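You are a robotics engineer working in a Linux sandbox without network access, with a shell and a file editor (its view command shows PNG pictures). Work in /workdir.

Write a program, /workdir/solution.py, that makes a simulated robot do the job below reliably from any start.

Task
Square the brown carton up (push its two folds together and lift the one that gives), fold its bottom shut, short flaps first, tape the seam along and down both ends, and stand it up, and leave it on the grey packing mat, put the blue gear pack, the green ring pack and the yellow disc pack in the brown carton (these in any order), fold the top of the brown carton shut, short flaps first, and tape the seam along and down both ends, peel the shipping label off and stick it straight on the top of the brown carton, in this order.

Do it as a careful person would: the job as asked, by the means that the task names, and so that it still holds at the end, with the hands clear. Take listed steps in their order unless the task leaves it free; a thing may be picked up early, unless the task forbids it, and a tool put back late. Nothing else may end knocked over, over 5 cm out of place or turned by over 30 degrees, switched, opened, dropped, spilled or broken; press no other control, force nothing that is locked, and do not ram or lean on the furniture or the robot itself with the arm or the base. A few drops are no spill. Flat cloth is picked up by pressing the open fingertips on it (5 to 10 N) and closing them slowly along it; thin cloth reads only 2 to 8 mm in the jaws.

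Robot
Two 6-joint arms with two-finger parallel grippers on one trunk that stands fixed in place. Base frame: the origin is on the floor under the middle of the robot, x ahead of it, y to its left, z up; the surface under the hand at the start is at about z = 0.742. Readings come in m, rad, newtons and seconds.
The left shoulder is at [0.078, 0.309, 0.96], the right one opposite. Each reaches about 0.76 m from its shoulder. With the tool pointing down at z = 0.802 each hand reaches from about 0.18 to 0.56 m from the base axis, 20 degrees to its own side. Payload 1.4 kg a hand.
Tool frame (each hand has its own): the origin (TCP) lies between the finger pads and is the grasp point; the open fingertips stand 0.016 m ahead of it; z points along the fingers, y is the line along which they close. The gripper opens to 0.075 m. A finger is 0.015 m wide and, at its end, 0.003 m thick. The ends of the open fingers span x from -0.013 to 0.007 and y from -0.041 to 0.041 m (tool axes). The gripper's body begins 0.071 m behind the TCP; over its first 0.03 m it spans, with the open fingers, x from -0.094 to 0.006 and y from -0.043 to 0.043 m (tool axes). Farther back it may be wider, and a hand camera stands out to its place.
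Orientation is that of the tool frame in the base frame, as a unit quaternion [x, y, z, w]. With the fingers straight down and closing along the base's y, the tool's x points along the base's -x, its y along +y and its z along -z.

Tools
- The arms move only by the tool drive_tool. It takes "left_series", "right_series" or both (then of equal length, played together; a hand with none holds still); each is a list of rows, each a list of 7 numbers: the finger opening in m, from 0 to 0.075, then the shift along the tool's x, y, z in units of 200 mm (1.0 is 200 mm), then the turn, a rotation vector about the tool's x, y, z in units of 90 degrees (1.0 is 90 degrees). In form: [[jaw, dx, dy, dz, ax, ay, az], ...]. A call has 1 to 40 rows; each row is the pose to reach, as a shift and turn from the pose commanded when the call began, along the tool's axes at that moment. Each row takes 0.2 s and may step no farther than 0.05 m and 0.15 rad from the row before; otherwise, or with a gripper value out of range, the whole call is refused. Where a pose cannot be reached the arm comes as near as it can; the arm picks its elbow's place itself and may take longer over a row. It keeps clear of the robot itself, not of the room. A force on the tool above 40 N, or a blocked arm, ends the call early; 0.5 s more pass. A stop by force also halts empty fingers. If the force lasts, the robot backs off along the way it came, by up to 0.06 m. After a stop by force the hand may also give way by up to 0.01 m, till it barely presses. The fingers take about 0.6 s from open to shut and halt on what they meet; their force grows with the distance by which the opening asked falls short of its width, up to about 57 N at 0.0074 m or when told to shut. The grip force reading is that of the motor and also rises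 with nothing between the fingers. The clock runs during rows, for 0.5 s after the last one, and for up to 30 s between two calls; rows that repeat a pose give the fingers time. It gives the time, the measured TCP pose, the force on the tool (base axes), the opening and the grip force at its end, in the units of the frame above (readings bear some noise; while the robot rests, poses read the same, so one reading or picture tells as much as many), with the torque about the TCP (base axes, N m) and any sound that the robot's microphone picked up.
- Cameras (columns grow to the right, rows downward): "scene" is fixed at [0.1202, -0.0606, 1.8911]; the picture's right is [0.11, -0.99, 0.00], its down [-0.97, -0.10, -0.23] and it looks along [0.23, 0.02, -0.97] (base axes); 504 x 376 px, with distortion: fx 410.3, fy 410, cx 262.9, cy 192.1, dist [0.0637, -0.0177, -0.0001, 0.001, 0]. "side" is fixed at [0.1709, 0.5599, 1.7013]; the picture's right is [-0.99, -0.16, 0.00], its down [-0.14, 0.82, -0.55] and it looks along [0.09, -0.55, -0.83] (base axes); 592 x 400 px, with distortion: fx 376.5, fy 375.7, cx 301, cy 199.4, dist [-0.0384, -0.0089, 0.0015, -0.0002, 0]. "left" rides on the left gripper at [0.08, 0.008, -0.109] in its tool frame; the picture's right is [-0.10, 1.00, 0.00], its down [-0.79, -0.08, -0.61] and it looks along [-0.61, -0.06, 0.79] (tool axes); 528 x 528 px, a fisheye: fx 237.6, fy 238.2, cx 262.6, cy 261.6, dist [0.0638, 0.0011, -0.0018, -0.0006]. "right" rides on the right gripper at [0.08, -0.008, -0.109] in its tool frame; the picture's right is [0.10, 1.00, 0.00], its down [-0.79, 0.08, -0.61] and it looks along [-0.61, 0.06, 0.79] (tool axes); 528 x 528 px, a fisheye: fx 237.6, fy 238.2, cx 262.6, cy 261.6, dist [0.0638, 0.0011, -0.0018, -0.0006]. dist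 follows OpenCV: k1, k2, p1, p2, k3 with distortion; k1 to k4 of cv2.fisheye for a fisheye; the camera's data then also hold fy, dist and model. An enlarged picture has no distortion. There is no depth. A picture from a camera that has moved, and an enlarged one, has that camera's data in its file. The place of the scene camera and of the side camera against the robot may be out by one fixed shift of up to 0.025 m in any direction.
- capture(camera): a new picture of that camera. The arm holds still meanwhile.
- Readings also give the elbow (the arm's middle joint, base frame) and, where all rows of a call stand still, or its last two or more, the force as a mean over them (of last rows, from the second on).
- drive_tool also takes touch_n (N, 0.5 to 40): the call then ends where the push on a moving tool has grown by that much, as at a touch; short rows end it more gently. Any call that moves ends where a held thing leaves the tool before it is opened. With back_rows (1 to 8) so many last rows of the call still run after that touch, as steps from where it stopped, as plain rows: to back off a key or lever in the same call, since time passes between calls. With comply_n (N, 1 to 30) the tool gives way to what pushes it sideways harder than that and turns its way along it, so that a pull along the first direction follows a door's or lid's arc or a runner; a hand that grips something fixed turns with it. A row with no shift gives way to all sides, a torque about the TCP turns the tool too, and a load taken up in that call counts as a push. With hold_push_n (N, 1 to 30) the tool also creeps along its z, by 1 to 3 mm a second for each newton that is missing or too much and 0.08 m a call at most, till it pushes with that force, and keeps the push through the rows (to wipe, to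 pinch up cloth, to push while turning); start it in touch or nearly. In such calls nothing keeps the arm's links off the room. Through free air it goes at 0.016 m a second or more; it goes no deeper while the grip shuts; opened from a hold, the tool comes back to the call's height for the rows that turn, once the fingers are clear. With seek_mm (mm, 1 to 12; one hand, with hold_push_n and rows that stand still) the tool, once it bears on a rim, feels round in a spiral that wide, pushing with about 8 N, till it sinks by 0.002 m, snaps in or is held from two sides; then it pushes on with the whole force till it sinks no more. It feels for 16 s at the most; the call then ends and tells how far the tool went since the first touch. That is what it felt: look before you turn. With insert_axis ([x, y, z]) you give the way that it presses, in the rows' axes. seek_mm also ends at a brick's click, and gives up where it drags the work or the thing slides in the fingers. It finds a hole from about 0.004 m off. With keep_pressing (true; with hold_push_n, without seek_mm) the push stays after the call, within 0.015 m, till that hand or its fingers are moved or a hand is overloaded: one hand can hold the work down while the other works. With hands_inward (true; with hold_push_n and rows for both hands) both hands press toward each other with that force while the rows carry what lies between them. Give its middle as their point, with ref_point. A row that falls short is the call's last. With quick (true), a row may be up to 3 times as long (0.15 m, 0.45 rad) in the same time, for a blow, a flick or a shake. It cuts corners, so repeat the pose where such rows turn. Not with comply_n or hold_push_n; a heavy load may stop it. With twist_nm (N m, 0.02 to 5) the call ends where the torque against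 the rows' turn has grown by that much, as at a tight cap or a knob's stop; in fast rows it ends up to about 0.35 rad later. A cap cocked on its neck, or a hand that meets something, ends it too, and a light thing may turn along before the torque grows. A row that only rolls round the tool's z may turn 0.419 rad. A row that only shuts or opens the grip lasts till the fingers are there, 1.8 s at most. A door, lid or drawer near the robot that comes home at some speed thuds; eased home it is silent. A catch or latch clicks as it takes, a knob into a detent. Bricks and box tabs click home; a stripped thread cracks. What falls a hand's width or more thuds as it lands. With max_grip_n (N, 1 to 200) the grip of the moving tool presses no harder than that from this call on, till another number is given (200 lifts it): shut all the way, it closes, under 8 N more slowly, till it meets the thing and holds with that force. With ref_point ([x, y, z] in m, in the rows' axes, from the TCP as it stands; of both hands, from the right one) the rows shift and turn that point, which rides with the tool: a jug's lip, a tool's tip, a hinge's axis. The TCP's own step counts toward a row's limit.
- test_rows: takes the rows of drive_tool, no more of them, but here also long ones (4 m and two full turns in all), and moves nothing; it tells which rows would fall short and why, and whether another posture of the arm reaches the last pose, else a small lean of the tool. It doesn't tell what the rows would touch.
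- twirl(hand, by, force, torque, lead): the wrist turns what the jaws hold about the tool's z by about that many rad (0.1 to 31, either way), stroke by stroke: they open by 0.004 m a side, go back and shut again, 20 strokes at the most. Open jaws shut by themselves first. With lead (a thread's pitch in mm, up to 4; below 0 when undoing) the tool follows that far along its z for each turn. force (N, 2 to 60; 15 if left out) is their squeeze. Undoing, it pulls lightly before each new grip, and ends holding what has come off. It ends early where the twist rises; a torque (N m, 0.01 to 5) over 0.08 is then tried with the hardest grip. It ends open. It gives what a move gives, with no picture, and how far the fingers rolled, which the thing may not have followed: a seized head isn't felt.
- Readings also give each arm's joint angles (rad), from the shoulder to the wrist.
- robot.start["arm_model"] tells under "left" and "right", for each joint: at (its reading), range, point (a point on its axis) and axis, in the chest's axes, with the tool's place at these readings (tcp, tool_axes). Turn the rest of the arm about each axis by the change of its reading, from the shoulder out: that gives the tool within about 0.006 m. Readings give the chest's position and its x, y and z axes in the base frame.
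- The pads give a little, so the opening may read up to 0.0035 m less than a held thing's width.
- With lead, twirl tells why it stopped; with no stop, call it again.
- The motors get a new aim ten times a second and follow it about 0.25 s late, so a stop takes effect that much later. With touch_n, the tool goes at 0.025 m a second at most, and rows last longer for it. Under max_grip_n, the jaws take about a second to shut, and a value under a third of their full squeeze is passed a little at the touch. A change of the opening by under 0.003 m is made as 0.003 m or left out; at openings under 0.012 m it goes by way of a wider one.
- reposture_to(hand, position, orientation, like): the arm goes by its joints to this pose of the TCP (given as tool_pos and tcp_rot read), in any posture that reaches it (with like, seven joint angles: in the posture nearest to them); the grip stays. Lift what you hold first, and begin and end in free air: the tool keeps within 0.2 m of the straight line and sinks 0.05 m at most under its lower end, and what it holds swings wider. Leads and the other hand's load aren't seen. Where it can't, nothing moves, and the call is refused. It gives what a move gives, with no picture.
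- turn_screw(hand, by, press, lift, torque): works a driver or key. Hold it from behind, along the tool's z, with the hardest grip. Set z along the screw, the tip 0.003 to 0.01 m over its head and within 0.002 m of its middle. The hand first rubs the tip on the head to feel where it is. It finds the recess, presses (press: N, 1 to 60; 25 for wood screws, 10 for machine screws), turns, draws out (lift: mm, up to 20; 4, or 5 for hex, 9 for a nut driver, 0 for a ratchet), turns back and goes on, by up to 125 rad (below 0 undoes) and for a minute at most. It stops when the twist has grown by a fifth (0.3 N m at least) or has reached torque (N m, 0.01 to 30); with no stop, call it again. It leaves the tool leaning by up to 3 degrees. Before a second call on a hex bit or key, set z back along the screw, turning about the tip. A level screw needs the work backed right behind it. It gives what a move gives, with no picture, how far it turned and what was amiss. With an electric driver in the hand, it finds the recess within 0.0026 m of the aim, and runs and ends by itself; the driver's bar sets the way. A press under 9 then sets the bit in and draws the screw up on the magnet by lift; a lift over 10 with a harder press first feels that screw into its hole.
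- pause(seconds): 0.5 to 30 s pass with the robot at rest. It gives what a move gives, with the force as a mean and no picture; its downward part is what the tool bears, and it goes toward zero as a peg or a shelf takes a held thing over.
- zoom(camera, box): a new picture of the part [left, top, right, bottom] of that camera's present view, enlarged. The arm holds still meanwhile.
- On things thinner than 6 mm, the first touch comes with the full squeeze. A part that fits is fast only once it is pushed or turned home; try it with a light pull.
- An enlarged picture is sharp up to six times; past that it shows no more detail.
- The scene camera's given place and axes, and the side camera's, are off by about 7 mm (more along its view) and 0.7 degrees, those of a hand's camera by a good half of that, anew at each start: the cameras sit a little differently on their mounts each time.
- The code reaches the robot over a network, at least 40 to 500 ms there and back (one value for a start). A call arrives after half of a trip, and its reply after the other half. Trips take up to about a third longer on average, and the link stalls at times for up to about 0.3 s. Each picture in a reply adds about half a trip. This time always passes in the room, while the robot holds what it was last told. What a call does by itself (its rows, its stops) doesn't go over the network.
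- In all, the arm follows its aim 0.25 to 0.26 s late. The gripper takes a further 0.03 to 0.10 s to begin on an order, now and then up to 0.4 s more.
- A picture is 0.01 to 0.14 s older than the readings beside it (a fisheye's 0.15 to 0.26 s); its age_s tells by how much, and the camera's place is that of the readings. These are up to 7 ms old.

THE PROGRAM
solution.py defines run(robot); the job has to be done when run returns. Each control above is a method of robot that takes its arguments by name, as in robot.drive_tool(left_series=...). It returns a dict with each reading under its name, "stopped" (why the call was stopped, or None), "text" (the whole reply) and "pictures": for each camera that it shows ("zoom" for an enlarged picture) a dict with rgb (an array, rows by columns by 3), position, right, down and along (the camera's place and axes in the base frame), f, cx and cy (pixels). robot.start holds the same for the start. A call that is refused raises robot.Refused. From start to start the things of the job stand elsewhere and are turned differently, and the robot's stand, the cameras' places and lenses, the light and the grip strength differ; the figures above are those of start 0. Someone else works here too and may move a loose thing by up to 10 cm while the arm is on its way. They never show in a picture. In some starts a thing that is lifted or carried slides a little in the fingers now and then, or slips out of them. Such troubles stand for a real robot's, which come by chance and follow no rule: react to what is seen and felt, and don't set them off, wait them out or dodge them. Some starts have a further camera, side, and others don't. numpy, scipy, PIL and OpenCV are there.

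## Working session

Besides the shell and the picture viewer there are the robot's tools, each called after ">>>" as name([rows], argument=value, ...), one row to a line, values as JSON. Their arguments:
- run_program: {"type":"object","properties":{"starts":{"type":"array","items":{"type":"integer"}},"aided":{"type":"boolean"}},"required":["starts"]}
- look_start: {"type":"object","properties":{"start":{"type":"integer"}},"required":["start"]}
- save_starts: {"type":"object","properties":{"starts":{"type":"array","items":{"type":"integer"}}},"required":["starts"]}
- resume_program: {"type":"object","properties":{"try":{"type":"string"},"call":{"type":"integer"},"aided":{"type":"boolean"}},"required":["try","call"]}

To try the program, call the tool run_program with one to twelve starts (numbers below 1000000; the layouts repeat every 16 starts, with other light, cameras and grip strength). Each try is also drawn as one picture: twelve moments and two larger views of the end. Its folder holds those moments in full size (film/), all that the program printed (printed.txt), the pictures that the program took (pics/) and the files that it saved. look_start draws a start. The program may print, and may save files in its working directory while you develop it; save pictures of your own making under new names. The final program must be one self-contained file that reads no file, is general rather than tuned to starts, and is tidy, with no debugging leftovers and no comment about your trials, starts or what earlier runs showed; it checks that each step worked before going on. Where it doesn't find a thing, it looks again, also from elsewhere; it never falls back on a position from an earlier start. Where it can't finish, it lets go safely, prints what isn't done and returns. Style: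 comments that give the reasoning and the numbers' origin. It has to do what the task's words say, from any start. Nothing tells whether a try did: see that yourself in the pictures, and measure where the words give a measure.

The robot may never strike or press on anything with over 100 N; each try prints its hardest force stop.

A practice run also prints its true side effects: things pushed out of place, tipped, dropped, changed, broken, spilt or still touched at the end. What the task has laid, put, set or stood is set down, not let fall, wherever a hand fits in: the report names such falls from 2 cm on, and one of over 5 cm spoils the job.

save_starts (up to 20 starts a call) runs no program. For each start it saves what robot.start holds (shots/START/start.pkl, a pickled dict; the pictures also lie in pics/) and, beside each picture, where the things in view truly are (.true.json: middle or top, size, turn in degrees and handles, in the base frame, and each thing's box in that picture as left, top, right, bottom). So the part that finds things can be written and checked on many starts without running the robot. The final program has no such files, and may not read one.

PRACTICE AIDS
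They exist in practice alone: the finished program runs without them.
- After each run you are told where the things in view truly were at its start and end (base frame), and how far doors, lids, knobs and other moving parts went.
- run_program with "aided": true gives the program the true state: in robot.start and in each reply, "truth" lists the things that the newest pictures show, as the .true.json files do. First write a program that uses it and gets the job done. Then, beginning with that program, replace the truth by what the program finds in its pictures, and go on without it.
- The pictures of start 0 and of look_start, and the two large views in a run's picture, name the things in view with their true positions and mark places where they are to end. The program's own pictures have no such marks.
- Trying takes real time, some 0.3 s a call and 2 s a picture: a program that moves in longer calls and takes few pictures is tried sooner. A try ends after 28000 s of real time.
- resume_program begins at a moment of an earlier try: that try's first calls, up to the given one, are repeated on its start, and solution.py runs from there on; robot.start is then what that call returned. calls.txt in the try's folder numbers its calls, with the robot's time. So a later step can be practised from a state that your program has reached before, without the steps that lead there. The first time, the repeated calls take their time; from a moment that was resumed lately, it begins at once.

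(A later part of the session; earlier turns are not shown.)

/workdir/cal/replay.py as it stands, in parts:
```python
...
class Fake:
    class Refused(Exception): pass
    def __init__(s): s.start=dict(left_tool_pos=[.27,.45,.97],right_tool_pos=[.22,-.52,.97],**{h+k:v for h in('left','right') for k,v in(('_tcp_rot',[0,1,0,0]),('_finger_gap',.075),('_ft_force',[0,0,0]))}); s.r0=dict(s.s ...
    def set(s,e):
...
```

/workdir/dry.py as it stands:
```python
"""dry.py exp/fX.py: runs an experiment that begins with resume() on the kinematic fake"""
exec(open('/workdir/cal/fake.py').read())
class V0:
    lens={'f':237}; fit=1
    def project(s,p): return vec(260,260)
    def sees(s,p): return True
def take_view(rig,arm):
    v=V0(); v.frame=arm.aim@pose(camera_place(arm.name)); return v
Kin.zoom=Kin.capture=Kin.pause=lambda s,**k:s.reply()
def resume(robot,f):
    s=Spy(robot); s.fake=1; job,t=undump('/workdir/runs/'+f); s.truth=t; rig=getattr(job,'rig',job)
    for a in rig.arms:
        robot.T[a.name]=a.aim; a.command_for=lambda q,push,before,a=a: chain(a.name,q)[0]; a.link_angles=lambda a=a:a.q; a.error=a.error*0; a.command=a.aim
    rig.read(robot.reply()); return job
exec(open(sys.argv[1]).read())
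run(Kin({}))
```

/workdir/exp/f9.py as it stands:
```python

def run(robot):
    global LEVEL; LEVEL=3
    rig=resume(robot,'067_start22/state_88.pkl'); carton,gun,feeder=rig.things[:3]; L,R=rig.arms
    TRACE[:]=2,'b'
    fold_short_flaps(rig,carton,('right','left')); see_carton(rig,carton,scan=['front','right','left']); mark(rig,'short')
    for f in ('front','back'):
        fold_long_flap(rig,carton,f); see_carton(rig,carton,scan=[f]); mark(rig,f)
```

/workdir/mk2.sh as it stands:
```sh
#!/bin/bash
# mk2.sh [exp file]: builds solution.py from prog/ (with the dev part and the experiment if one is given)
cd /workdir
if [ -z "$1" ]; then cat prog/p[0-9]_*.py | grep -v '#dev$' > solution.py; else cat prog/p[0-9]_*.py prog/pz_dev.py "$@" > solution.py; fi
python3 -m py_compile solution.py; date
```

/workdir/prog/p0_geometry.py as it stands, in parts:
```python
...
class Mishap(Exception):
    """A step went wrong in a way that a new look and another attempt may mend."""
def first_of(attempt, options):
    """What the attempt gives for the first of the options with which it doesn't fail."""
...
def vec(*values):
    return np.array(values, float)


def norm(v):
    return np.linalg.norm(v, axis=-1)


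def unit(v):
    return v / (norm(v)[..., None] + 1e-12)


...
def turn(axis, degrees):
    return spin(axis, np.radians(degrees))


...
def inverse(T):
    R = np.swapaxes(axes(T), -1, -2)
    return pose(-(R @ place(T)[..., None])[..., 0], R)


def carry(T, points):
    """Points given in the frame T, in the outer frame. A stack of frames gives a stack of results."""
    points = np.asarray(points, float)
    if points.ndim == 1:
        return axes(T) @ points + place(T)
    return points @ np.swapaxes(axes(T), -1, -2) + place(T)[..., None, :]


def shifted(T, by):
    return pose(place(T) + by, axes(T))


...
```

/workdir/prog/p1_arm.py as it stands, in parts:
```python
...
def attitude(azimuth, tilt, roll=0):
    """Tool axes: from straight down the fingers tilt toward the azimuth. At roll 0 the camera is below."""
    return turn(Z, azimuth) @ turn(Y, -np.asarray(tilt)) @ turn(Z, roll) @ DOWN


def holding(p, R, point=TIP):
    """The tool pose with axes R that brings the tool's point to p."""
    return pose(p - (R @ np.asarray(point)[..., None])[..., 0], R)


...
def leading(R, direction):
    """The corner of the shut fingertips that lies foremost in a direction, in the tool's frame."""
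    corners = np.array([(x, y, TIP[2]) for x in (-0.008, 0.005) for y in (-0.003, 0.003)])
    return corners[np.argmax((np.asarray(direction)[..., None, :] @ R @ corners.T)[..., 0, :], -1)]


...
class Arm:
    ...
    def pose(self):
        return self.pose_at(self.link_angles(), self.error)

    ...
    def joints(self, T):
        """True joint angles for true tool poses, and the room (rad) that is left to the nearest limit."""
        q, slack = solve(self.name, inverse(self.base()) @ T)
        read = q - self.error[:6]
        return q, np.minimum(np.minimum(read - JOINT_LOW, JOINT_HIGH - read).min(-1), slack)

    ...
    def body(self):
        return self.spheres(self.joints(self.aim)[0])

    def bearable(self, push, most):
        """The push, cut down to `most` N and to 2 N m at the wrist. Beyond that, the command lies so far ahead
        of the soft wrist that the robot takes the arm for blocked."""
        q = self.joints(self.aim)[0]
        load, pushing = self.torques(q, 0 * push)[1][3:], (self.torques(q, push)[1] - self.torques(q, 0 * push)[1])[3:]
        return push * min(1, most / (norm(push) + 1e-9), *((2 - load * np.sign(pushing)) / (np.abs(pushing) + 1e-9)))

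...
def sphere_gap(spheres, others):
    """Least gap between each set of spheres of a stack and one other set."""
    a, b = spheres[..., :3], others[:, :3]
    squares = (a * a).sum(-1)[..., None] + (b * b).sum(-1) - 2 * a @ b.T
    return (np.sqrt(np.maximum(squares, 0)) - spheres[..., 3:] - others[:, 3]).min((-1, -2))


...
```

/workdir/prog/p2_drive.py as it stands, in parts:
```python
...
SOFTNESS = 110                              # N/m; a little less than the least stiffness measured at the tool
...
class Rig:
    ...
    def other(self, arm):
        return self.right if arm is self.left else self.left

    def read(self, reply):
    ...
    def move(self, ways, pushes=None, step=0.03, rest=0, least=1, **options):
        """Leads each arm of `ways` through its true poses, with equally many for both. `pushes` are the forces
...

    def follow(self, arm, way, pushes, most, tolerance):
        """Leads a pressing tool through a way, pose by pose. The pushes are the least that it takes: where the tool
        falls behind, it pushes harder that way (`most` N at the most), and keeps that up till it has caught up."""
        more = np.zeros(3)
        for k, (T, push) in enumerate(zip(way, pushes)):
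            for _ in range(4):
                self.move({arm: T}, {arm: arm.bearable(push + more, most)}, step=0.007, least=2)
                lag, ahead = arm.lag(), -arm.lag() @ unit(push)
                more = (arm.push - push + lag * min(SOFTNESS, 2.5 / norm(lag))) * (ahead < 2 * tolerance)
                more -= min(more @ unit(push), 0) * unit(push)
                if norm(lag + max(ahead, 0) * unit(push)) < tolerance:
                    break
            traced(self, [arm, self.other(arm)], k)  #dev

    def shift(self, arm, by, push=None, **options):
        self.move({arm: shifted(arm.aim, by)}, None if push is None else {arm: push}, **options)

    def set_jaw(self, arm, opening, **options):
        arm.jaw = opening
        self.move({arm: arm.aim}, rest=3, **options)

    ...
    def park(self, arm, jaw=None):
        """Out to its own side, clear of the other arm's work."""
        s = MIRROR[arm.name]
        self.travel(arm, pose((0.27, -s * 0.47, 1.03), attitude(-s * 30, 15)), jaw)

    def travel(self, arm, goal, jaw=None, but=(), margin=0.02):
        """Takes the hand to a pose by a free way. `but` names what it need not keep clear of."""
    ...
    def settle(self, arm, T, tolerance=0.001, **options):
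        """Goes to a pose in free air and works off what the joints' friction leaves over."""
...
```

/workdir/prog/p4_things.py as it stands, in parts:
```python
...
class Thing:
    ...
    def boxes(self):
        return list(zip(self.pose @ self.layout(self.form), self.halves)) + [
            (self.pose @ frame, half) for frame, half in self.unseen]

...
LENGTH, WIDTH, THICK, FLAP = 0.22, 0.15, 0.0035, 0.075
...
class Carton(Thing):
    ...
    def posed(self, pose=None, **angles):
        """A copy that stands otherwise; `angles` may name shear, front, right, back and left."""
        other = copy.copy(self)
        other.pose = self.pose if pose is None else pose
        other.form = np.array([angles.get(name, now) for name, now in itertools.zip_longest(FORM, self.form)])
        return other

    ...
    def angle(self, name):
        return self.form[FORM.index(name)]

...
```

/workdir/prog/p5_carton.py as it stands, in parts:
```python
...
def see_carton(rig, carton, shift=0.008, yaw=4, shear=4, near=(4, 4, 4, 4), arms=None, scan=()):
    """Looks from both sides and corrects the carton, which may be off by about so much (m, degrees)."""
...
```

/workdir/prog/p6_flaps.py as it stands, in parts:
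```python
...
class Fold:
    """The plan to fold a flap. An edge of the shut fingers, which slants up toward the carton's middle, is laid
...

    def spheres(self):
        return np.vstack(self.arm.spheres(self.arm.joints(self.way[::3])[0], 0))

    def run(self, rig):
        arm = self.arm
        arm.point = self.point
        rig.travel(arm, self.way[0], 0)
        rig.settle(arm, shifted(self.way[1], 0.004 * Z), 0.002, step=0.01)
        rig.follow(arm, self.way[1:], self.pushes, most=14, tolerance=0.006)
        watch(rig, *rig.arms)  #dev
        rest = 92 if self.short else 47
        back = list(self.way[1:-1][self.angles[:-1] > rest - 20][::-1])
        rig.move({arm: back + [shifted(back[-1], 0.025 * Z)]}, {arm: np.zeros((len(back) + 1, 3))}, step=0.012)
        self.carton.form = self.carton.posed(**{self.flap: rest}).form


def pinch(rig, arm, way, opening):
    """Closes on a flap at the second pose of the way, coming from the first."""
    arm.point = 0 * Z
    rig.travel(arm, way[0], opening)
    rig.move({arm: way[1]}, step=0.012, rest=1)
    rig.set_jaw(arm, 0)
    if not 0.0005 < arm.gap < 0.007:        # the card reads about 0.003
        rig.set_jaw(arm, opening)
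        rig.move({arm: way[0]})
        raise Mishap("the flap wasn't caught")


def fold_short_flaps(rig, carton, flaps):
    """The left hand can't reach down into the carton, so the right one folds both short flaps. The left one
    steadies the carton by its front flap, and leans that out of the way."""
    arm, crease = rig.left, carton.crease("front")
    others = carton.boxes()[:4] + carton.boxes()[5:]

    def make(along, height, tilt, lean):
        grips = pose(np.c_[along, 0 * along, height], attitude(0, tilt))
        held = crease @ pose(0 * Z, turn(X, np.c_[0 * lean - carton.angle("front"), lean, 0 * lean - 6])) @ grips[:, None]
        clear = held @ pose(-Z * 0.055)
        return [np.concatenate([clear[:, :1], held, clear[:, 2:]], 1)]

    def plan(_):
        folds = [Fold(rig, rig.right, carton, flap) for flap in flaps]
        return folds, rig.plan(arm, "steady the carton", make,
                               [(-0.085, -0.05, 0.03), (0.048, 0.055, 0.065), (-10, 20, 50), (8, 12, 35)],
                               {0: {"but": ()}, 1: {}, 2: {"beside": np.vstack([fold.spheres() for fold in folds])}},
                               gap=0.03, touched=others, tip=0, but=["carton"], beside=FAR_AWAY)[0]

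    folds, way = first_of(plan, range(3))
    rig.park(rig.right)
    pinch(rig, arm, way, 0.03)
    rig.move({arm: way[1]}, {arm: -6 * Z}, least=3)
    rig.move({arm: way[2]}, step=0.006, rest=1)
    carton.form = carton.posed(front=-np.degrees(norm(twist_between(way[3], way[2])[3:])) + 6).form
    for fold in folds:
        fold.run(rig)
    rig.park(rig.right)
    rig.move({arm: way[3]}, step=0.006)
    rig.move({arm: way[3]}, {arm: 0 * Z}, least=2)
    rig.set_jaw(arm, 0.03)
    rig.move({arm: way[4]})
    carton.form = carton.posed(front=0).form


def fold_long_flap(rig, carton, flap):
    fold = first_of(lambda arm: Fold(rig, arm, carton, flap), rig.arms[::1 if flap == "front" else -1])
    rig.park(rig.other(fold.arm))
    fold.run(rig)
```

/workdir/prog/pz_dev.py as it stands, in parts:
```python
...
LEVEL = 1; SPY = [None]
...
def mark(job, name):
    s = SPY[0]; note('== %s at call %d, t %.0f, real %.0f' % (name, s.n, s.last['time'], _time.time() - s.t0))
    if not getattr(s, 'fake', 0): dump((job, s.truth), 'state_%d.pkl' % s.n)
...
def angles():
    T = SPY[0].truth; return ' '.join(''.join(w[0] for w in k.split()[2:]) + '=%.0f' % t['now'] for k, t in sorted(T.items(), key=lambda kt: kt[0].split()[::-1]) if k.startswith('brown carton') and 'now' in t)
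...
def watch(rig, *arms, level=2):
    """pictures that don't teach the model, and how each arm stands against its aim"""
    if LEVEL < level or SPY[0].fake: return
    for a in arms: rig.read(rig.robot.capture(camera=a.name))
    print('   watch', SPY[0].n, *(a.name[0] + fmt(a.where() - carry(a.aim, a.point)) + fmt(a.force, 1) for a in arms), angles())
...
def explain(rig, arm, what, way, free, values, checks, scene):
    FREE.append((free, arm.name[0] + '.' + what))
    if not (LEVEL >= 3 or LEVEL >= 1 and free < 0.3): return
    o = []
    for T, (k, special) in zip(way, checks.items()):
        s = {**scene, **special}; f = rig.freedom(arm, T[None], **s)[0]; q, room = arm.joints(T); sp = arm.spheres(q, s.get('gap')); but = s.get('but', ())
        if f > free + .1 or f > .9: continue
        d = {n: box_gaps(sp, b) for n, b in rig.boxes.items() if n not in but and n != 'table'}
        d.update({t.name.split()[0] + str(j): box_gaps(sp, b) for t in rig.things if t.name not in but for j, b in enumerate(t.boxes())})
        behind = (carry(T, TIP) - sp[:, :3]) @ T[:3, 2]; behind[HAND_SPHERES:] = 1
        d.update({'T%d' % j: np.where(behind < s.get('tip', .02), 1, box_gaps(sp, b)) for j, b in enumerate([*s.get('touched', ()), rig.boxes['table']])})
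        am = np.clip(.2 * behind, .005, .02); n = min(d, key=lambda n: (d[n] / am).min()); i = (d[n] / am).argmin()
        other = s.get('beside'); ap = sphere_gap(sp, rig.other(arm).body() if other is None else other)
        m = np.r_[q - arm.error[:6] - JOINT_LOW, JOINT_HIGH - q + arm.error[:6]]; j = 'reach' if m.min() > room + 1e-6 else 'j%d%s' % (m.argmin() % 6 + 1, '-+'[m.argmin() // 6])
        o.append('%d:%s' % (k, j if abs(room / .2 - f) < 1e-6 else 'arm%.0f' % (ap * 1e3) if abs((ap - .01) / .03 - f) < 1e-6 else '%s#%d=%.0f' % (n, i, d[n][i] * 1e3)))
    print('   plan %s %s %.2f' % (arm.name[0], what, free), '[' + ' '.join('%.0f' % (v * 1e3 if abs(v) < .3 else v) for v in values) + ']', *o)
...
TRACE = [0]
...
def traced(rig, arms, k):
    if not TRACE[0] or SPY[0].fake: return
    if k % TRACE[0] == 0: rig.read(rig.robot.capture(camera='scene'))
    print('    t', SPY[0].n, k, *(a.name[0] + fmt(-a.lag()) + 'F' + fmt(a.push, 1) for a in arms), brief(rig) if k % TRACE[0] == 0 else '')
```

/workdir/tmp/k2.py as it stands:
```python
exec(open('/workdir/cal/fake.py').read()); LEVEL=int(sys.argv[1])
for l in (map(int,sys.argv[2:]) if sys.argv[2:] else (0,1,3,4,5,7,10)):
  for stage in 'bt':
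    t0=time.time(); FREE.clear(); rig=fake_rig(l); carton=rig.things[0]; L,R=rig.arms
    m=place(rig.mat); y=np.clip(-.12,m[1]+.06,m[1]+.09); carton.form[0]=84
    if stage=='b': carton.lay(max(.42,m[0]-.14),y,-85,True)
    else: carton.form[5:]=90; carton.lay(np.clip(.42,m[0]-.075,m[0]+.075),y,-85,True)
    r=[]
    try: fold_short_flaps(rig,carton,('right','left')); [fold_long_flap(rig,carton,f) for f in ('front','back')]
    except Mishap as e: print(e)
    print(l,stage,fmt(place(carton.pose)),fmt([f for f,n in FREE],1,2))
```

>>> resume_program(try="067_start22", call=88, aided=true)

```text
start 22: the program crashed; ended at 383 s after 160 calls; force stops 0; side effects: pk carton front bottom is still touched; picture: runs/078_start22/film.png
truly, at the start (base frame, m): grey packing mat top [0.385, -0.25, 0.742], turned -90.0 degrees; blue gear pack middle [0.365, 0.194, 0.754], turned -23.0 degrees; brown carton inside top [0.38, -0.178, 0.82], turned -172.0 degrees; green ring pack middle [0.233, 0.035, 0.755], turned -68.0 degrees; yellow disc pack middle [0.452, 0.069, 0.754], turned 3.0 degrees; shipping label middle [0.55, 0.064, 0.815], turned -101.0 degrees; brown carton left wall middle [0.42, -0.217, 0.75], turned to 2.0 degrees (shut 90.0, open 0.0); brown carton left bottom flap middle [0.409, -0.133, 0.75], turned to 0.0 degrees (shut 90.0, open 0.0); brown carton left top flap middle [0.432, -0.302, 0.75], turned to 0.0 degrees (shut 90.0, open 0.0); brown carton front bottom flap middle [0.374, -0.134, 0.744], turned to 0.0 degrees (shut 90.0, open 0.0); brown carton front top flap middle [0.397, -0.31, 0.744], turned to 0.0 degrees (shut 90.0, open 0.0); brown carton back wall middle [0.237, -0.242, 0.753], turned to 178.0 degrees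 (shut 90.0, open 0.0); brown carton back bottom flap middle [0.225, -0.154, 0.753], turned to 0.0 degrees (shut 90.0, open 0.0); brown carton back top flap middle [0.249, -0.33, 0.753], turned to 0.0 degrees (shut 90.0, open 0.0); brown carton right bottom flap middle [0.191, -0.163, 0.746], turned to -0.0 degrees (shut 90.0, open 0.0); leaflet middle [0.707, -0.406, 0.873], turned -94.0 degrees
truly, at the end (base frame, m): brown carton middle [0.35, -0.202, 0.874], turned -104.0 degrees; blue gear pack middle [0.365, 0.194, 0.754], turned -23.0 degrees; brown carton inside top [0.428, -0.22, 0.914], turned -104.0 degrees; green ring pack middle [0.233, 0.035, 0.755], turned -68.0 degrees; yellow disc pack middle [0.452, 0.069, 0.754], turned 3.0 degrees; shipping label middle [0.55, 0.064, 0.815], turned -101.0 degrees; brown carton front bottom flap middle [0.363, -0.205, 0.962], turned to 9.7 degrees (shut 90.0, open 0.0); brown carton left bottom flap middle [0.455, -0.126, 0.945], turned to 40.1 degrees (shut 90.0, open 0.0); brown carton left wall middle [0.453, -0.101, 0.869], turned to 97.8 degrees (shut 90.0, open 0.0); brown carton back bottom flap middle [0.511, -0.219, 0.952], turned to -3.7 degrees (shut 90.0, open 0.0); brown carton right bottom flap middle [0.406, -0.321, 0.954], turned to -3.0 degrees (shut 90.0, open 0.0); brown carton back wall middle [0.503, -0.217, 0.864], turned to 82.2 degrees (shut 90.0, open 0.0); brown carton front top flap middle [0.347, -0.201, 0.786], turned to 4.2 degrees (shut 90.0, open 0.0); brown carton left top flap middle [0.447, -0.098, 0.785], turned to -1.4 degrees (shut 90.0, open 0.0); brown carton right wall middle [0.401, -0.318, 0.869], turned to 97.8 degrees (shut 90.0, open 0.0); brown carton back top flap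 middle [0.487, -0.213, 0.778], turned to 16.7 degrees (shut 90.0, open 0.0)
truly, parts that move: brown carton left wall turns from 90 (shut) to 0 (open) degrees: 2 at the start, 2 to 108.7 on the way, 97.8 at the end; brown carton left bottom flap turns from 90 (shut) to 0 (open) degrees: 0 at the start, 0 to 69.9 on the way, 40.1 at the end; brown carton left top flap turns from 90 (shut) to 0 (open) degrees: 0 at the start, -2.8 to 1.2 on the way, -1.4 at the end; brown carton front bottom flap turns from 90 (shut) to 0 (open) degrees: 0 at the start, -34.6 to 19.1 on the way, 9.7 at the end; brown carton front top flap turns from 90 (shut) to 0 (open) degrees: 0 at the start, -7.4 to 18.3 on the way, 4.2 at the end; brown carton back wall turns from 90 (shut) to 0 (open) degrees: 178 at the start, 71.4 to 178 on the way, 82.2 at the end; brown carton back bottom flap turns from 90 (shut) to 0 (open) degrees: 0 at the start, -14.5 to 1.1 on the way, -3.7 at the end; brown carton back top flap turns from 90 (shut) to 0 (open) degrees: 0 at the start, 0 to 16.7 on the way, 16.7 at the end
 202 11 r[15 7 41]F[-5 -2 -13] l[-6 4 -1]F[-0 -0 -6] 
    t 207 12 r[19 -1 44]F[-5 1 -13] l[-4 5 -1]F[-0 -0 -6] [327 -165 868] -86 t90 bbf=-7 fbf=-35 lbf=70 rbf=37 rw=76
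   watch 209 l[-4 5 -1][1 2 5] r[19 -1 44][-2 -10 30] bbf=-7 fbf=-35 lbf=70 rbf=37 btf=3 ftf=8 ltf=0 rtf=-1 bw=103 lw=76 rw=77
  saw 219 carton 0.88 [407 -193 870] yaw -96.8 [82 -12 -2 -1 38 6 -1 -1 -1] moved [-5 -28 0]
      err [-1.2 0.3 1.5] 0.3 bbf=-1 fbf=-12 lbf=38 rbf=-3 btf=3 ftf=6 ltf=-1 rtf=-1 bw=98 lw=82 rw=82
== short at call 219, t 347, real 319
   plan l fold the front flap 0.95 [-58 -69 -18 31]
    t 228 0 l[18 3 -3]F[4 -2 -13] r[1 -4 2]F[0 0 0] [345 -175 870] -94 t90 bbf=-1 fbf=-6 lbf=38 rbf=-3 rw=79
    t 232 1 l[-8 4 -6]F[3 -3 -8] r[2 -4 2]F[0 0 0] 
    t 234 2 l[-2 -3 4]F[3 -3 -5] r[2 -4 2]F[0 0 0] [362 -185 874] -94 t93 bbf=-1 fbf=-3 lbf=38 rbf=-3 rw=82
    t 238 3 l[-5 -6 14]F[4 0 -11] r[2 -4 3]F[0 0 0] 
    t 243 4 l[-1 -12 35]F[3 3 -13] r[2 -5 3]F[0 0 0] [359 -211 897] -100 t93 bbf=-12 fbf=17 lbf=41 rbf=-3 rw=107
    t 247 5 l[-15 -15 42]F[3 3 -13] r[2 -5 3]F[0 0 0] 
   >> 248 ['stopped in row 3 (left hand): the arm was blocked (hand on something outside); the commanded pose is now the measured one']
Traceback (most recent call last):
  File "solution.py", line 1673, in run
    fold_long_flap(rig,carton,f); see_carton(rig,carton,scan=[f]); mark(rig,f)
    ~~~~~~~~~~~~~~^^^^^^^^^^^^^^
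  File "solution.py", line 1574, in fold_long_flap
    fold.run(rig)
    ~~~~~~~~^^^^^
  File "solution.py", line 1516, in run
    rig.follow(arm, self.way[1:], self.pushes, most=14, tolerance=0.006)
    ~~~~~~~~~~^^^^^^^^^^^^^^^^^^^^^^^^^^^^^^^^^^^^^^^^^^^^^^^^^^^^^^^^^^
  File "solution.py", line 539, in follow
    self.move({arm: T}, {arm: arm.bearable(push + more, most)}, step=0.007, least=2)
    ~~~~~~~~~^^^^^^^^^^^^^^^^^^^^^^^^^^^^^^^^^^^^^^^^^^^^^^^^^^^^^^^^^^^^^^^^^^^^^^^
  File "solution.py", line 506, in move
    self.send(commands, rest, options)
    ~~~~~~~~~^^^^^^^^^^^^^^^^^^^^^^^^^
  File "solution.py", line 531, in send
    raise Mishap(f"a move was cut short ({reply['stopped'] or 'out of reach'})")
<run_path>.Mishap: a move was cut short (stopped in row 3 (left hand): the arm was blocked (hand on something outside); the commanded pose is now the measured one)
```

```bash
cd /workdir; d=$(ls -d runs/* | sort -V | tail -1); head -34 $d/printed.txt | cut -c1-150
```

```text
   plan r fold the right flap 0.70 [3 -15 90 28] 13:T6#77=14
   plan r fold the left flap 0.90 [-11 11 103 27]
   plan l steady the carton 0.95 [-76 59 30 35]
    t 104 0 r[6 5 3]F[-5 -0 -8] l[-13 -0 -1]F[-0 -0 -6] [315 -170 867] -86 t89 bbf=1 fbf=-31 lbf=0 rbf=1 rw=88
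    t 108 1 r[-4 -6 4]F[-5 2 -9] l[-16 2 -3]F[-0 -0 -6] 
    t 113 2 r[-4 -1 7]F[-3 3 -11] l[-15 2 -3]F[-0 -0 -6] [311 -169 864] -88 t88 bbf=1 fbf=-30 lbf=0 rbf=15 rw=95
    t 117 3 r[-9 11 -22]F[-0 2 -3] l[-12 2 -1]F[-0 -0 -6] 
    t 119 4 r[-6 4 -8]F[-0 2 -3] l[-11 3 -1]F[-0 -0 -6] [320 -168 867] -87 t86 bbf=1 fbf=-30 lbf=0 rbf=57 rw=102
    t 120 5 r[-1 1 -2]F[1 2 -4] l[-10 3 -1]F[-0 -0 -6] 
    t 122 6 r[3 -3 4]F[1 0 -5] l[-10 3 -1]F[-0 -0 -6] [319 -168 867] -87 t88 bbf=1 fbf=-32 lbf=0 rbf=63 rw=107
    t 126 7 r[7 -3 13]F[-2 1 -9] l[-10 3 -2]F[-0 -0 -6] 
    t 131 8 r[8 -3 22]F[-4 1 -13] l[-10 3 -2]F[-0 -0 -6] [319 -167 866] -86 t89 bbf=1 fbf=-33 lbf=0 rbf=65 rw=106
    t 135 9 r[10 1 31]F[-4 -0 -13] l[-9 3 -2]F[-0 -0 -6] 
    t 140 10 r[16 3 37]F[-5 -1 -13] l[-9 4 -2]F[-0 -0 -6] [320 -166 866] -86 t89 bbf=1 fbf=-33 lbf=0 rbf=67 rw=105
    t 144 11 r[18 10 41]F[-5 -2 -13] l[-9 4 -2]F[-0 -0 -6] 
    t 149 12 r[21 21 45]F[-5 -4 -12] l[-7 4 -1]F[-0 -0 -6] [322 -166 867] -86 t90 bbf=1 fbf=-34 lbf=0 rbf=67 rw=104
   watch 151 l[-7 4 -1][1 -2 4] r[21 21 45][-2 10 30] bbf=1 fbf=-34 lbf=0 rbf=67 btf=5 ftf=12 ltf=1 rtf=-2 bw=76 lw=104 rw=104
    t 159 0 r[2 -9 -2]F[-1 -2 -9] l[-6 5 -1]F[-0 -0 -6] [326 -164 868] -85 t90 bbf=-1 fbf=-34 lbf=5 rbf=39 rw=85
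    t 160 1 r[2 5 -1]F[-1 0 -7] l[-6 5 -1]F[-0 -0 -6] 
    t 165 2 r[0 6 3]F[-1 -2 -7] l[-6 4 -1]F[-0 -0 -6] [326 -164 868] -85 t90 bbf=-4 fbf=-34 lbf=15 rbf=39 rw=82
    t 166 3 r[-2 -7 -2]F[-1 -3 -6] l[-6 4 -1]F[-0 -0 -6] 
    t 171 4 r[-5 -3 -7]F[1 -1 -4] l[-6 4 -1]F[-0 -0 -6] [326 -165 868] -85 t89 bbf=-6 fbf=-34 lbf=55 rbf=39 rw=79
    t 175 5 r[7 3 -2]F[-1 -2 -5] l[-5 4 -1]F[-0 -0 -6] 
    t 180 6 r[-2 9 4]F[-1 -4 -6] l[-6 4 -1]F[-0 -0 -6] [326 -165 868] -85 t90 bbf=-9 fbf=-34 lbf=67 rbf=39 rw=77
    t 184 7 r[7 12 15]F[-3 -7 -12] l[-6 4 -1]F[-0 -0 -6] 
    t 189 8 r[9 15 24]F[-4 -7 -12] l[-6 4 -1]F[-0 -0 -6] [325 -165 867] -85 t90 bbf=-9 fbf=-34 lbf=68 rbf=38 rw=77
    t 193 9 r[10 15 30]F[-4 -6 -12] l[-6 4 -2]F[-0 -0 -6] 
    t 198 10 r[13 12 37]F[-4 -5 -12] l[-6 4 -1]F[-0 -0 -6] [325 -165 867] -85 t90 bbf=-8 fbf=-34 lbf=68 rbf=37 rw=77
    t 202 11 r[15 7 41]F[-5 -2 -13] l[-6 4 -1]F[-0 -0 -6] 
    t 207 12 r[19 -1 44]F[-5 1 -13] l[-4 5 -1]F[-0 -0 -6] [327 -165 868] -86 t90 bbf=-7 fbf=-35 lbf=70 rbf=37 rw=76
   watch 209 l[-4 5 -1][1 2 5] r[19 -1 44][-2 -10 30] bbf=-7 fbf=-35 lbf=70 rbf=37 btf=3 ftf=8 ltf=0 rtf=-1 bw=103 lw=76 rw=77
  saw 219 carton 0.88 [407 -193 870] yaw -96.8 [82 -12 -2 -1 38 6 -1 -1 -1] moved [-5 -28 0]
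      err [-1.2 0.3 1.5] 0.3 bbf=-1 fbf=-12 lbf=38 rbf=-3 btf=3 ftf=6 ltf=-1 rtf=-1 bw=98 lw=82 rw=82
== short at call 219, t 347, real 319
```

```bash
cd /workdir
python3 - <<'EOF'
def sub(f,a,b,n=1):
    s=open(f).read(); assert a in s,(f,a); open(f,'w').write(s.replace(a,b,n))
f='prog/p6_flaps.py'
s=open(f).read()
a=s.index("    def run(self, rig):"); b=s.index("def pinch("); c=s.index("def fold_short_flaps"); d=s.index("def fold_long_flap")
s=s[:a]+'''    def run(self, rig, when_level=None):
        """`when_level` is called once the flap is down between the walls."""
        arm, reached = self.arm, self.angles[0]
        arm.point = self.point
        rig.travel(arm, self.way[0], 0)
        rig.settle(arm, shifted(self.way[1], 0.004 * Z), 0.002, step=0.01)
        for k in rig.follow(arm, self.way[1:], self.pushes, most=16, tolerance=0.006):
            reached = self.angles[k]
            if when_level and reached > 95:
                when_level = when_level()
        watch(rig, *rig.arms)  #dev
        rest = 0.54 * reached
        back = list(self.way[1:][(self.angles > rest - 20) & (self.angles <= reached)][::-1])
        rig.move({arm: back + [shifted(back[-1], 0.025 * Z)]}, {arm: np.zeros((len(back) + 1, 3))}, step=0.012)
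        self.carton.form = self.carton.posed(**{self.flap: rest}).form
        if reached < self.angles[-2]:
            raise Mishap(f"the {self.flap} flap is caught")


'''+s[b:c].replace('''    """Closes on a flap at the second pose of the way, coming from the first."""
    arm.point = 0 * Z
    rig.travel(arm, way[0], opening)
''','''    """Closes on a flap at the second pose of the way, from where the hand waits at the first."""
    arm.point, opening = 0 * Z, arm.jaw
''').replace("def pinch(rig, arm, way, opening)","def pinch(rig, arm, way)")+'''def fold_short_flaps(rig, carton, flaps):
    """The left hand can't reach down into the carton, so the right one folds both short flaps. The first of them
    has to pull the walls square as it goes down between them, so the carton is left free for that. Then the push
    turns outward and would tip an empty carton; the left hand steadies it by the end of its front flap."""
    arm, crease = rig.left, carton.crease("front")
    shut = carton.posed(left=max(carton.angle("left"), 85)).boxes()

    def make(along, height, tilt, lean):
        grips = pose(np.c_[along, 0 * along, height], attitude(0, tilt))
        held = crease @ pose(0 * Z, turn(X, np.c_[0 * lean - carton.angle("front"), lean])) @ grips[:, None]
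        clear = held @ pose(-Z * 0.055)
        return np.concatenate([clear[:, :1], held, clear[:, 1:]], 1), lean

    def plan(_):
        folds = [Fold(rig, rig.right, carton, flap) for flap in flaps]
        return folds, *rig.plan(arm, "steady the carton", make,
                                [(-0.098, -0.088, -0.07), (0.035, 0.05, 0.063), (35, 60, 88), (4, 5, 12)],
                                {0: {"but": ()}, 1: {}, 2: {"beside": np.vstack([fold.spheres() for fold in folds])}},
                                gap=0.03, touched=shut[:4] + shut[5:], tip=0, but=["carton"], beside=folds[0].spheres(95))

    def steady():
        pinch(rig, arm, way)
        rig.move({arm: way[2]}, {arm: -5 * Z}, least=4, rest=1)
        carton.form = carton.posed(front=-lean).form

    folds, way, lean = first_of(plan, range(3))
    rig.park(rig.right)
    rig.travel(arm, way[0], 0.03)
    folds[0].run(rig, steady)
    for fold in folds[1:]:
        fold.run(rig)
    rig.move({arm: way[2]}, {arm: 0 * Z}, least=2)
    rig.set_jaw(arm, 0.03)
    rig.move({arm: way[3]})


'''+s[d:]
s=s.replace('''    def spheres(self):
        return np.vstack(self.arm.spheres(self.arm.joints(self.way[::3])[0], 0))''','''    def spheres(self, up_to=180):
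        """Where the arm goes while it folds the flap up to that angle."""
        return np.vstack(self.arm.spheres(self.arm.joints(self.way[1:][self.angles < up_to + 15][::2])[0], 0))''')
open(f,'w').write(s)
f='prog/p2_drive.py'
s=open(f).read()
a=s.index("    def follow("); b=s.index("    def shift(")
s=s[:a]+'''    def follow(self, arm, way, pushes, most, tolerance):
        """Leads a pressing tool through a way, and yields the number of each pose that it has reached. The pushes
        are the least that it takes: where the tool falls behind, it pushes harder that way (`most` N at the most),
        and keeps that up till it has caught up. It ends early where even that leaves it far behind."""
        more = np.zeros(3)
        for k, (T, push) in enumerate(zip(way, pushes)):
            for _ in range(7):
                self.move({arm: T}, {arm: arm.bearable(push + more, most)}, step=0.007, least=2)
                lag, ahead = arm.lag(), max(-arm.lag() @ unit(push), 0)
                more = (arm.push - push + lag * min(1.5 * SOFTNESS, 2.5 / norm(lag))) * (ahead < 1.5 * tolerance)
                more -= min(more @ unit(push), 0) * unit(push)
                behind = norm(lag + ahead * unit(push))
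                if behind < tolerance:
                    break
            traced(self, [arm, self.other(arm)], k)  #dev
            if behind > 3.5 * tolerance:
                return
            yield k

'''+s[b:]
open(f,'w').write(s)
sub('tmp/k2.py',"('right','left')","('left','right')")
EOF
python3 tmp/k2.py 3 0 5; python3 tmp/k2.py 1 1 3 4 7 10; sed -i "s/('right','left')); see/('left','right')); see/" exp/f9.py; python3 dry.py exp/f9.py && ./mk2.sh exp/f9.py
```

```text
   plan r fold the left flap 0.76 [-1 5 103 28] 13:T7#14=8
   plan r fold the right flap 0.68 [-2 -13 87 30] 13:T6#77=14
   plan l steady the carton -0.28 [-98 56 84 12] 2:arm2
   plan r fold the left flap 0.84 [-7 10 105 26] 10:T4#56=16 13:T7#14=9
   plan r fold the right flap 0.74 [4 -16 87 28] 13:T4#64=14
   plan l steady the carton -0.35 [-98 56 86 12] 2:arm-1
   plan r fold the left flap 0.86 [-6 8 104 27] 10:T4#56=17 13:T7#14=9
   plan r fold the right flap 0.75 [12 -18 84 28] 13:T5#3=8
   plan l steady the carton -0.31 [-98 56 85 12] 2:arm1
the left hand has no room to steady the carton
0 b [420 -160 867] [0.76 0.68 -0.28 0.84 0.74 -0.35 0.86 0.75 -0.31]
   plan r fold the left flap 0.76 [-1 5 103 28] 13:T7#14=8
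   plan r fold the right flap 0.70 [6 -16 80 29] 13:T5#31=7
   plan l steady the carton -0.28 [-98 56 84 12] 2:arm2
   plan r fold the left flap 0.84 [-7 10 105 26] 10:T4#56=16 13:T7#14=9
   plan r fold the right flap 0.74 [4 -16 87 28] 13:T4#64=14
   plan l steady the carton -0.35 [-98 56 86 12] 2:arm-1
   plan r fold the left flap 0.86 [-6 8 104 27] 10:T4#56=17 13:T7#14=9
   plan r fold the right flap 0.70 [-0 -14 94 29] 13:T5#14=7
   plan l steady the carton -0.31 [-98 56 85 12] 2:arm1
the left hand has no room to steady the carton
0 t [420 -160 794] [0.76 0.70 -0.28 0.84 0.74 -0.35 0.86 0.70 -0.31]
   plan r fold the left flap 0.99 [-18 13 97 27]
   plan r fold the right flap 0.77 [2 -12 82 30] 13:T5#31=8
   plan l steady the carton -0.14 [-98 51 85 12] 2:arm6
   plan r fold the left flap 0.91 [-14 11 94 30]
   plan r fold the right flap 0.79 [1 -13 90 29] 13:T5#14=8
   plan l steady the carton 0.02 [-98 53 88 12] 2:arm10
   plan r fold the left flap 0.87 [-15 10 93 30] 13:T7#31=9
   plan r fold the right flap 0.79 [4 -13 86 30] 13:T5#14=8
   plan l steady the carton 0.08 [-97 48 82 12] 2:arm12
the left hand has no room to steady the carton
5 b [420 -260 867] [0.99 0.77 -0.14 0.91 0.79 0.02 0.87 0.79 0.08]
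   plan r fold the left flap 0.86 [-10 9 97 30] 13:T6#77=17
   plan r fold the right flap 0.84 [4 -14 80 28] 13:T5#31=9
   plan l steady the carton -0.16 [-98 51 84 12] 2:arm5
   plan r fold the left flap 0.91 [-12 12 98 28]
   plan r fold the right flap 0.80 [-0 -13 87 30] 13:T4#64=15
   plan l steady the carton -0.27 [-98 52 85 12] 2:arm2
   plan r fold the left flap 0.86 [-8 9 95 31] 7:T4#59=17 13:T7#3=9
   plan r fold the right flap 0.86 [4 -14 86 28] 13:T5#14=9
   plan l steady the carton -0.11 [-97 51 84 12] 2:arm7
the left hand has no room to steady the carton
5 t [460 -260 794] [0.86 0.84 -0.16 0.91 0.80 -0.27 0.86 0.86 -0.11]
   plan l steady the carton -0.26 [-98 53 83 12] 2:arm2
   plan l steady the carton -0.21 [-98 53 81 12] 2:arm4
   plan l steady the carton -0.24 [-98 54 85 12] 2:arm3
the left hand has no room to steady the carton
1 b [420 -210 867] [0.86 0.78 -0.26 0.81 0.71 -0.21 0.92 0.72 -0.24]
   plan l steady the carton -0.26 [-98 53 83 12] 2:arm2
   plan l steady the carton -0.21 [-98 53 81 12] 2:arm4
   plan l steady the carton -0.24 [-98 54 85 12] 2:arm3
the left hand has no room to steady the carton
1 t [420 -210 794] [0.86 0.72 -0.26 0.81 0.74 -0.21 0.92 0.79 -0.24]
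   plan l steady the carton -0.31 [-98 57 83 12] 2:arm1
   plan l steady the carton -0.22 [-98 54 84 12] 2:arm3
   plan l steady the carton -0.34 [-98 57 83 12] 2:arm-0
the left hand has no room to steady the carton
3 b [420 -120 867] [0.67 0.65 -0.31 0.77 0.74 -0.22 0.71 0.71 -0.34]
   plan l steady the carton -0.31 [-98 57 83 12] 2:arm1
   plan l steady the carton -0.30 [-98 55 84 12] 2:arm1
   plan l steady the carton -0.00 [-93 39 88 12] 0:j4- 2:j4-
the left hand has no room to steady the carton
3 t [420 -120 794] [0.67 0.71 -0.31 0.74 0.74 -0.30 0.71 0.71 -0.00]
   plan l steady the carton -0.31 [-98 53 82 12] 2:arm1
   plan l steady the carton -0.26 [-98 56 83 12] 2:arm2
   plan l steady the carton -0.31 [-98 56 85 12] 2:arm1
the left hand has no room to steady the carton
4 b [445 -160 867] [0.75 0.70 -0.31 0.76 0.74 -0.26 0.86 0.68 -0.31]
   plan l steady the carton -0.35 [-98 54 87 12] 2:arm-0
   plan l steady the carton -0.25 [-98 54 85 12] 2:arm3
   plan l steady the carton -0.24 [-98 54 85 12] 2:arm3
the left hand has no room to steady the carton
4 t [510 -160 794] [0.88 0.76 -0.35 0.99 0.71 -0.25 0.92 0.68 -0.24]
   plan l steady the carton -0.16 [-98 51 84 12] 2:arm5
   plan l steady the carton -0.31 [-98 52 85 12] 2:arm1
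   plan l steady the carton -0.24 [-98 54 85 12] 2:arm3
the left hand has no room to steady the carton
7 b [445 -210 867] [0.87 0.76 -0.16 0.95 0.67 -0.31 0.91 0.74 -0.24]
   plan l steady the carton -0.25 [-98 51 83 12] 2:arm2
   plan l steady the carton 0.12 [-96 48 81 12] 2:arm13
7 t [510 -210 794] [0.90 0.79 -0.25 0.91 0.78 0.12 1.00 0.51]
   plan l steady the carton -0.31 [-98 59 86 12] 2:arm1
   plan l steady the carton -0.32 [-98 58 86 12] 2:arm0
   plan l steady the carton -0.17 [-98 56 88 12] 2:arm5
the left hand has no room to steady the carton
10 b [420 -90 867] [0.56 0.66 -0.31 0.65 0.74 -0.32 0.76 0.71 -0.17]
   plan l steady the carton -0.00 [-89 40 88 7] 0:j4- 2:j4-
   plan l steady the carton -0.17 [-98 57 83 12] 2:arm5
   plan l steady the carton -0.00 [-90 42 88 9] 0:j4- 2:j4-
the left hand has no room to steady the carton
10 t [420 -90 794] [0.67 0.66 -0.00 0.67 0.74 -0.17 0.79 0.71 -0.00]
   plan r fold the left flap 0.85 [-11 10 102 28] 0:j6+ 1:j6+ 13:T7#14=9
   plan r fold the right flap 0.66 [3 -14 91 30] 13:T5#14=7
   plan l steady the carton -0.29 [-98 53 84 12] 2:arm1
   plan r fold the left flap 0.80 [-3 7 104 28] 10:T4#56=16 13:T7#14=8
   plan r fold the right flap 0.76 [4 -16 83 28] 13:T4#64=15
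   plan l steady the carton -0.31 [-98 56 84 12] 2:arm1
   plan r fold the left flap 0.81 [-11 9 102 27] 0:j6+ 1:j6+
   plan r fold the right flap 0.72 [12 -16 84 29] 13:T5#3=7
   plan l steady the carton -0.18 [-98 54 85 12] 2:arm4Traceback (most recent call last):
  File "/workdir/dry.py", line 16, in <module>
    run(Kin({}))
    ~~~^^^^^^^^^
  File "<string>", line 6, in run
  File "/workdir/prog/p6_flaps.py", line 106, in fold_short_flaps
    folds, way, lean = first_of(plan, range(3))
                       ~~~~~~~~^^^^^^^^^^^^^^^^
  File "/workdir/prog/p0_geometry.py", line 29, in first_of
    return attempt(options[-1])
  File "/workdir/prog/p6_flaps.py", line 96, in plan
    return folds, *rig.plan(arm, "steady the carton", make,
                   ~~~~~~~~^^^^^^^^^^^^^^^^^^^^^^^^^^^^^^^^
                            [(-0.098, -0.088, -0.07), (0.035, 0.05, 0.063), (35, 60, 88), (4, 5, 12)],
                            ^^^^^^^^^^^^^^^^^^^^^^^^^^^^^^^^^^^^^^^^^^^^^^^^^^^^^^^^^^^^^^^^^^^^^^^^^^
                            {0: {"but": ()}, 1: {}, 2: {"beside": np.vstack([fold.spheres() for fold in folds])}},
                            ^^^^^^^^^^^^^^^^^^^^^^^^^^^^^^^^^^^^^^^^^^^^^^^^^^^^^^^^^^^^^^^^^^^^^^^^^^^^^^^^^^^^^^
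                            gap=0.03, touched=shut[:4] + shut[5:], tip=0, but=["carton"], beside=folds[0].spheres(95))
                            ^^^^^^^^^^^^^^^^^^^^^^^^^^^^^^^^^^^^^^^^^^^^^^^^^^^^^^^^^^^^^^^^^^^^^^^^^^^^^^^^^^^^^^^^^^
  File "/workdir/prog/p2_drive.py", line 186, in plan
    raise Mishap(f"the {arm.name} hand has no room to {what}")
Mishap: the left hand has no room to steady the carton
```

```bash
cd /workdir; python3 - <<'EOF'
def sub(f,a,b,n=1):
    s=open(f).read(); assert a in s,(f,a); open(f,'w').write(s.replace(a,b,n))
sub('prog/p6_flaps.py','''{0: {"but": ()}, 1: {}, 2: {"beside": np.vstack([fold.spheres() for fold in folds])}},
''','''{0: {"but": ()}, 1: {"gap": 0.02},
                                 2: {"gap": 0.003, "beside": np.vstack([fold.spheres() for fold in folds])}},
''')
sub('prog/pz_dev.py',"'arm%.0f' % (ap * 1e3) if","'arm%.0f#%d' % (ap * 1e3, np.argmin([sphere_gap(x[None], rig.other(arm).body() if other is None else other) for x in sp])) if")
sub('prog/p6_flaps.py','''    folds, way, lean = first_of(plan, range(3))''','''    folds, way, lean = first_of(plan, range(2))''')
EOF
python3 tmp/k2.py 3 0 3 4 5 10 | grep -v 'fold the'
```

```text
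   plan l steady the carton 0.04 [-98 55 82 12] 1:arm13#19 2:arm11#24
   plan l steady the carton -0.09 [-98 54 83 12] 2:arm7#24
the left hand has no room to steady the carton
0 b [420 -160 867] [0.76 0.68 0.04 0.84 0.74 -0.09]
   plan l steady the carton 0.04 [-98 55 82 12] 1:arm13#19 2:arm11#24
   plan l steady the carton -0.09 [-98 54 83 12] 2:arm7#24
the left hand has no room to steady the carton
0 t [420 -160 794] [0.76 0.70 0.04 0.84 0.74 -0.09]
   plan l steady the carton 0.01 [-98 59 87 12] 2:arm10#23
   plan l steady the carton 0.07 [-98 54 82 12] 2:arm12#24
the left hand has no room to steady the carton
3 b [420 -120 867] [0.67 0.65 0.01 0.77 0.74 0.07]
   plan l steady the carton 0.01 [-98 59 87 12] 2:arm10#23
   plan l steady the carton 0.02 [-98 57 87 12] 2:arm10#24
the left hand has no room to steady the carton
3 t [420 -120 794] [0.67 0.71 0.01 0.74 0.74 0.02]
   plan l steady the carton 0.06 [-98 54 83 12] 1:arm12#19 2:arm12#24
   plan l steady the carton 0.06 [-98 55 82 12] 1:arm12#19 2:arm12#24
the left hand has no room to steady the carton
4 b [445 -160 867] [0.75 0.70 0.06 0.76 0.74 0.06]
   plan l steady the carton -0.04 [-98 52 84 12] 2:arm9#23
   plan l steady the carton 0.07 [-98 52 83 12] 2:arm12#24
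the left hand has no room to steady the carton
4 t [510 -160 794] [0.88 0.76 -0.04 0.99 0.71 0.07]
   plan l steady the carton 0.17 [-93 51 84 12] 1:arm15#27 2:arm15#23
5 b [420 -260 867] [0.99 0.77 0.17 1.00 0.67]
   plan l steady the carton 0.18 [-92 52 86 12] 1:arm16#27 2:arm15#24
5 t [460 -260 794] [0.86 0.84 0.18 1.00 0.84]
   plan l steady the carton -0.08 [-98 56 82 12] 2:arm8#24
   plan l steady the carton -0.14 [-98 57 81 12] 2:arm6#23
the left hand has no room to steady the carton
10 b [420 -90 867] [0.56 0.66 -0.08 0.65 0.74 -0.14]
   plan l steady the carton 0.07 [-98 57 82 12] 2:arm12#24
   plan l steady the carton 0.10 [-98 54 80 12] 1:arm15#27 2:arm13#24
10 t [420 -90 794] [0.67 0.66 0.07 0.67 0.74 0.10 1.00 1.00]
```

```bash
cd /workdir; python3 - <<'EOF'
def sub(f,a,b,n=1):
    s=open(f).read(); assert a in s,(f,a); open(f,'w').write(s.replace(a,b,n))
f='prog/p6_flaps.py'
s=open(f).read()
c=s.index("def fold_short_flaps")
s=s[:c]+'''def back_left_wall(rig, carton, fold):
    """The left fingertip stands against the left wall, across from where the folding one will end."""
    arm, wall = rig.left, carton.crease("left")
    inward = wall[:3, 1]

    def make(along, depth, azimuth, tilt, roll):
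        R = attitude(carton.yaw + azimuth, tilt, roll)
        points = leading(R, inward)
        touch = holding(carry(wall, np.c_[along, 0 * along - THICK / 2, -depth]), R, points)
        return np.stack([shifted(touch, -0.025 * inward), touch], 1), points

    middle = carry(inverse(wall), carry(fold.way[-1], fold.point))[0]
    way, arm.point = rig.plan(arm, "back the carton", make,
                              [middle + vec(-0.008, 0, 0.008), (0.035, 0.045, 0.06), (-50, 0, 50), (45, 65, 90), (-180, 180)],
                              {0: {}, 1: {}}, gap=0, touched=carton.boxes(), but=["carton"], beside=fold.spheres())
    rig.travel(arm, way[0], 0)
    rig.settle(arm, way[1], step=0.008)
    return way[0]


def steady_by_flap(rig, carton, fold):
    """The left hand pinches the end of the front flap, leans it out of the short flap's way and bears down on it."""
    arm, crease = rig.left, carton.crease("front")

    def make(along, height, tilt):
        grips = pose(np.c_[along, 0 * along, height], attitude(0, tilt))
        held = crease @ pose(0 * Z, turn(X, vec(-carton.angle("front"), 5))) @ grips[:, None]
        clear = held @ pose(-Z * 0.06)
        return [np.concatenate([clear[:, :1], held, clear[:, 1:]], 1)]

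    others = carton.boxes()[:4] + carton.boxes()[5:]
    way, = rig.plan(arm, "steady the carton", make, [(-0.095, -0.085, -0.03), (0.03, 0.045, 0.06), (20, 55, 85)],
                    {0: {"but": ()}, 1: {}}, gap=0.03, touched=others, tip=0, but=["carton"], beside=fold.spheres())
    rig.travel(arm, way[0], 0.03)
    pinch(rig, arm, way)
    rig.move({arm: way[2]}, {arm: -5 * Z}, least=4, rest=1)
    return way[3]


def fold_flap(rig, carton, flap, light):
    """The left hand can't reach down into the carton, so the right one folds both short flaps. These take an
    outward push in the end, from which a light carton would tip if the left hand didn't help."""
    arms = [rig.left, rig.right] if flap == "front" else [rig.right, rig.left] if flap == "back" else [rig.right]
    fold = first_of(lambda arm: Fold(rig, arm, carton, flap), arms)
    if not (light and fold.short):
        rig.park(rig.other(fold.arm))
        return fold.run(rig)
    rig.park(rig.right)
    clear = (back_left_wall if flap == "left" else steady_by_flap)(rig, carton, fold)
    fold.run(rig)
    if flap == "right":
        rig.move({rig.left: rig.left.aim}, {rig.left: 0 * Z}, least=2)
        rig.set_jaw(rig.left, 0.03)
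    rig.move({rig.left: clear})
'''
s=s.replace('''    def run(self, rig, when_level=None):
        """`when_level` is called once the flap is down between the walls."""
''','''    def run(self, rig):
''').replace('''            if when_level and reached > 95:
                when_level = when_level()
''','').replace('''    def spheres(self, up_to=180):
        """Where the arm goes while it folds the flap up to that angle."""
        return np.vstack(self.arm.spheres(self.arm.joints(self.way[1:][self.angles < up_to + 15][::2])[0], 0))''','''    def spheres(self):
        return np.vstack(self.arm.spheres(self.arm.joints(self.way[1::3])[0], 0))''')
open(f,'w').write(s)
sub('tmp/k2.py',"try: fold_short_flaps(rig,carton,('left','right')); [fold_long_flap(rig,carton,f) for f in ('front','back')]","try: [fold_flap(rig,carton,f,stage=='b') for f in ('left','right','front','back')]")
EOF
cat > exp/f9.py <<'EOF'

def run(robot):
    global LEVEL; LEVEL=3
    rig=resume(robot,'067_start22/state_88.pkl'); carton,gun,feeder=rig.things[:3]; L,R=rig.arms
    TRACE[:]=2,'b'
    for f in ('left','right','front','back'):
        fold_flap(rig,carton,f,True); see_carton(rig,carton,.02,8,scan=[f]); mark(rig,f)
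EOF
python3 tmp/k2.py 3 0 3 4 5 10 | grep -v 'fold the'; python3 dry.py exp/f9.py && ./mk2.sh exp/f9.py
```

```text
   plan l back the carton 0.09 [10 60 8 70 52] 1:arm13#50
the left hand has no room to back the carton
0 b [420 -160 867] [0.76 0.09]
0 t [420 -160 794] [0.76 0.56 1.00 1.00]
   plan l back the carton 0.08 [12 60 4 71 59] 1:arm12#50
the left hand has no room to back the carton
3 b [420 -120 867] [0.67 0.08]
3 t [420 -120 794] [0.67 0.51 1.00 1.00]
   plan l back the carton 0.10 [11 60 11 71 46] 1:arm13#50
   plan l steady the carton 1.00 [-89 43 64]
4 b [445 -160 867] [0.75 0.10 0.53 1.00 1.00 1.00]
4 t [510 -160 794] [0.88 0.57 1.00 0.92]
   plan l back the carton 0.11 [-5 57 10 62 55] 1:arm13#33
   plan l steady the carton 1.00 [-88 44 65]
5 b [420 -260 867] [0.99 0.11 0.54 1.00 1.00 0.65]
5 t [460 -260 794] [0.86 0.56 1.00 0.75]
   plan l back the carton 0.05 [9 60 5 70 55] 1:arm11#50
the left hand has no room to back the carton
10 b [420 -90 867] [0.56 0.05]
10 t [420 -90 794] [0.67 0.52 1.00 1.00]
   plan r fold the left flap 0.85 [-11 10 102 28] 0:j6+ 1:j6+ 13:T7#14=9
   plan l back the carton 0.11 [0 60 5 74 52] 1:arm13#50
== left at call 22, t 0, real 2
   plan r fold the right flap 0.56 [-6 -10 82 33] 10:T7#27=9 13:T5#31=6
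   plan l steady the carton 0.95 [-89 42 65]
== right at call 48, t 0, real 4
   plan l fold the front flap 1.00 [0 -60 0 30]
== front at call 61, t 0, real 4
   plan r fold the back flap 0.95 [-68 -59 -47 30]
== back at call 74, t 0, real 5
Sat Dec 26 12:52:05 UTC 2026
```

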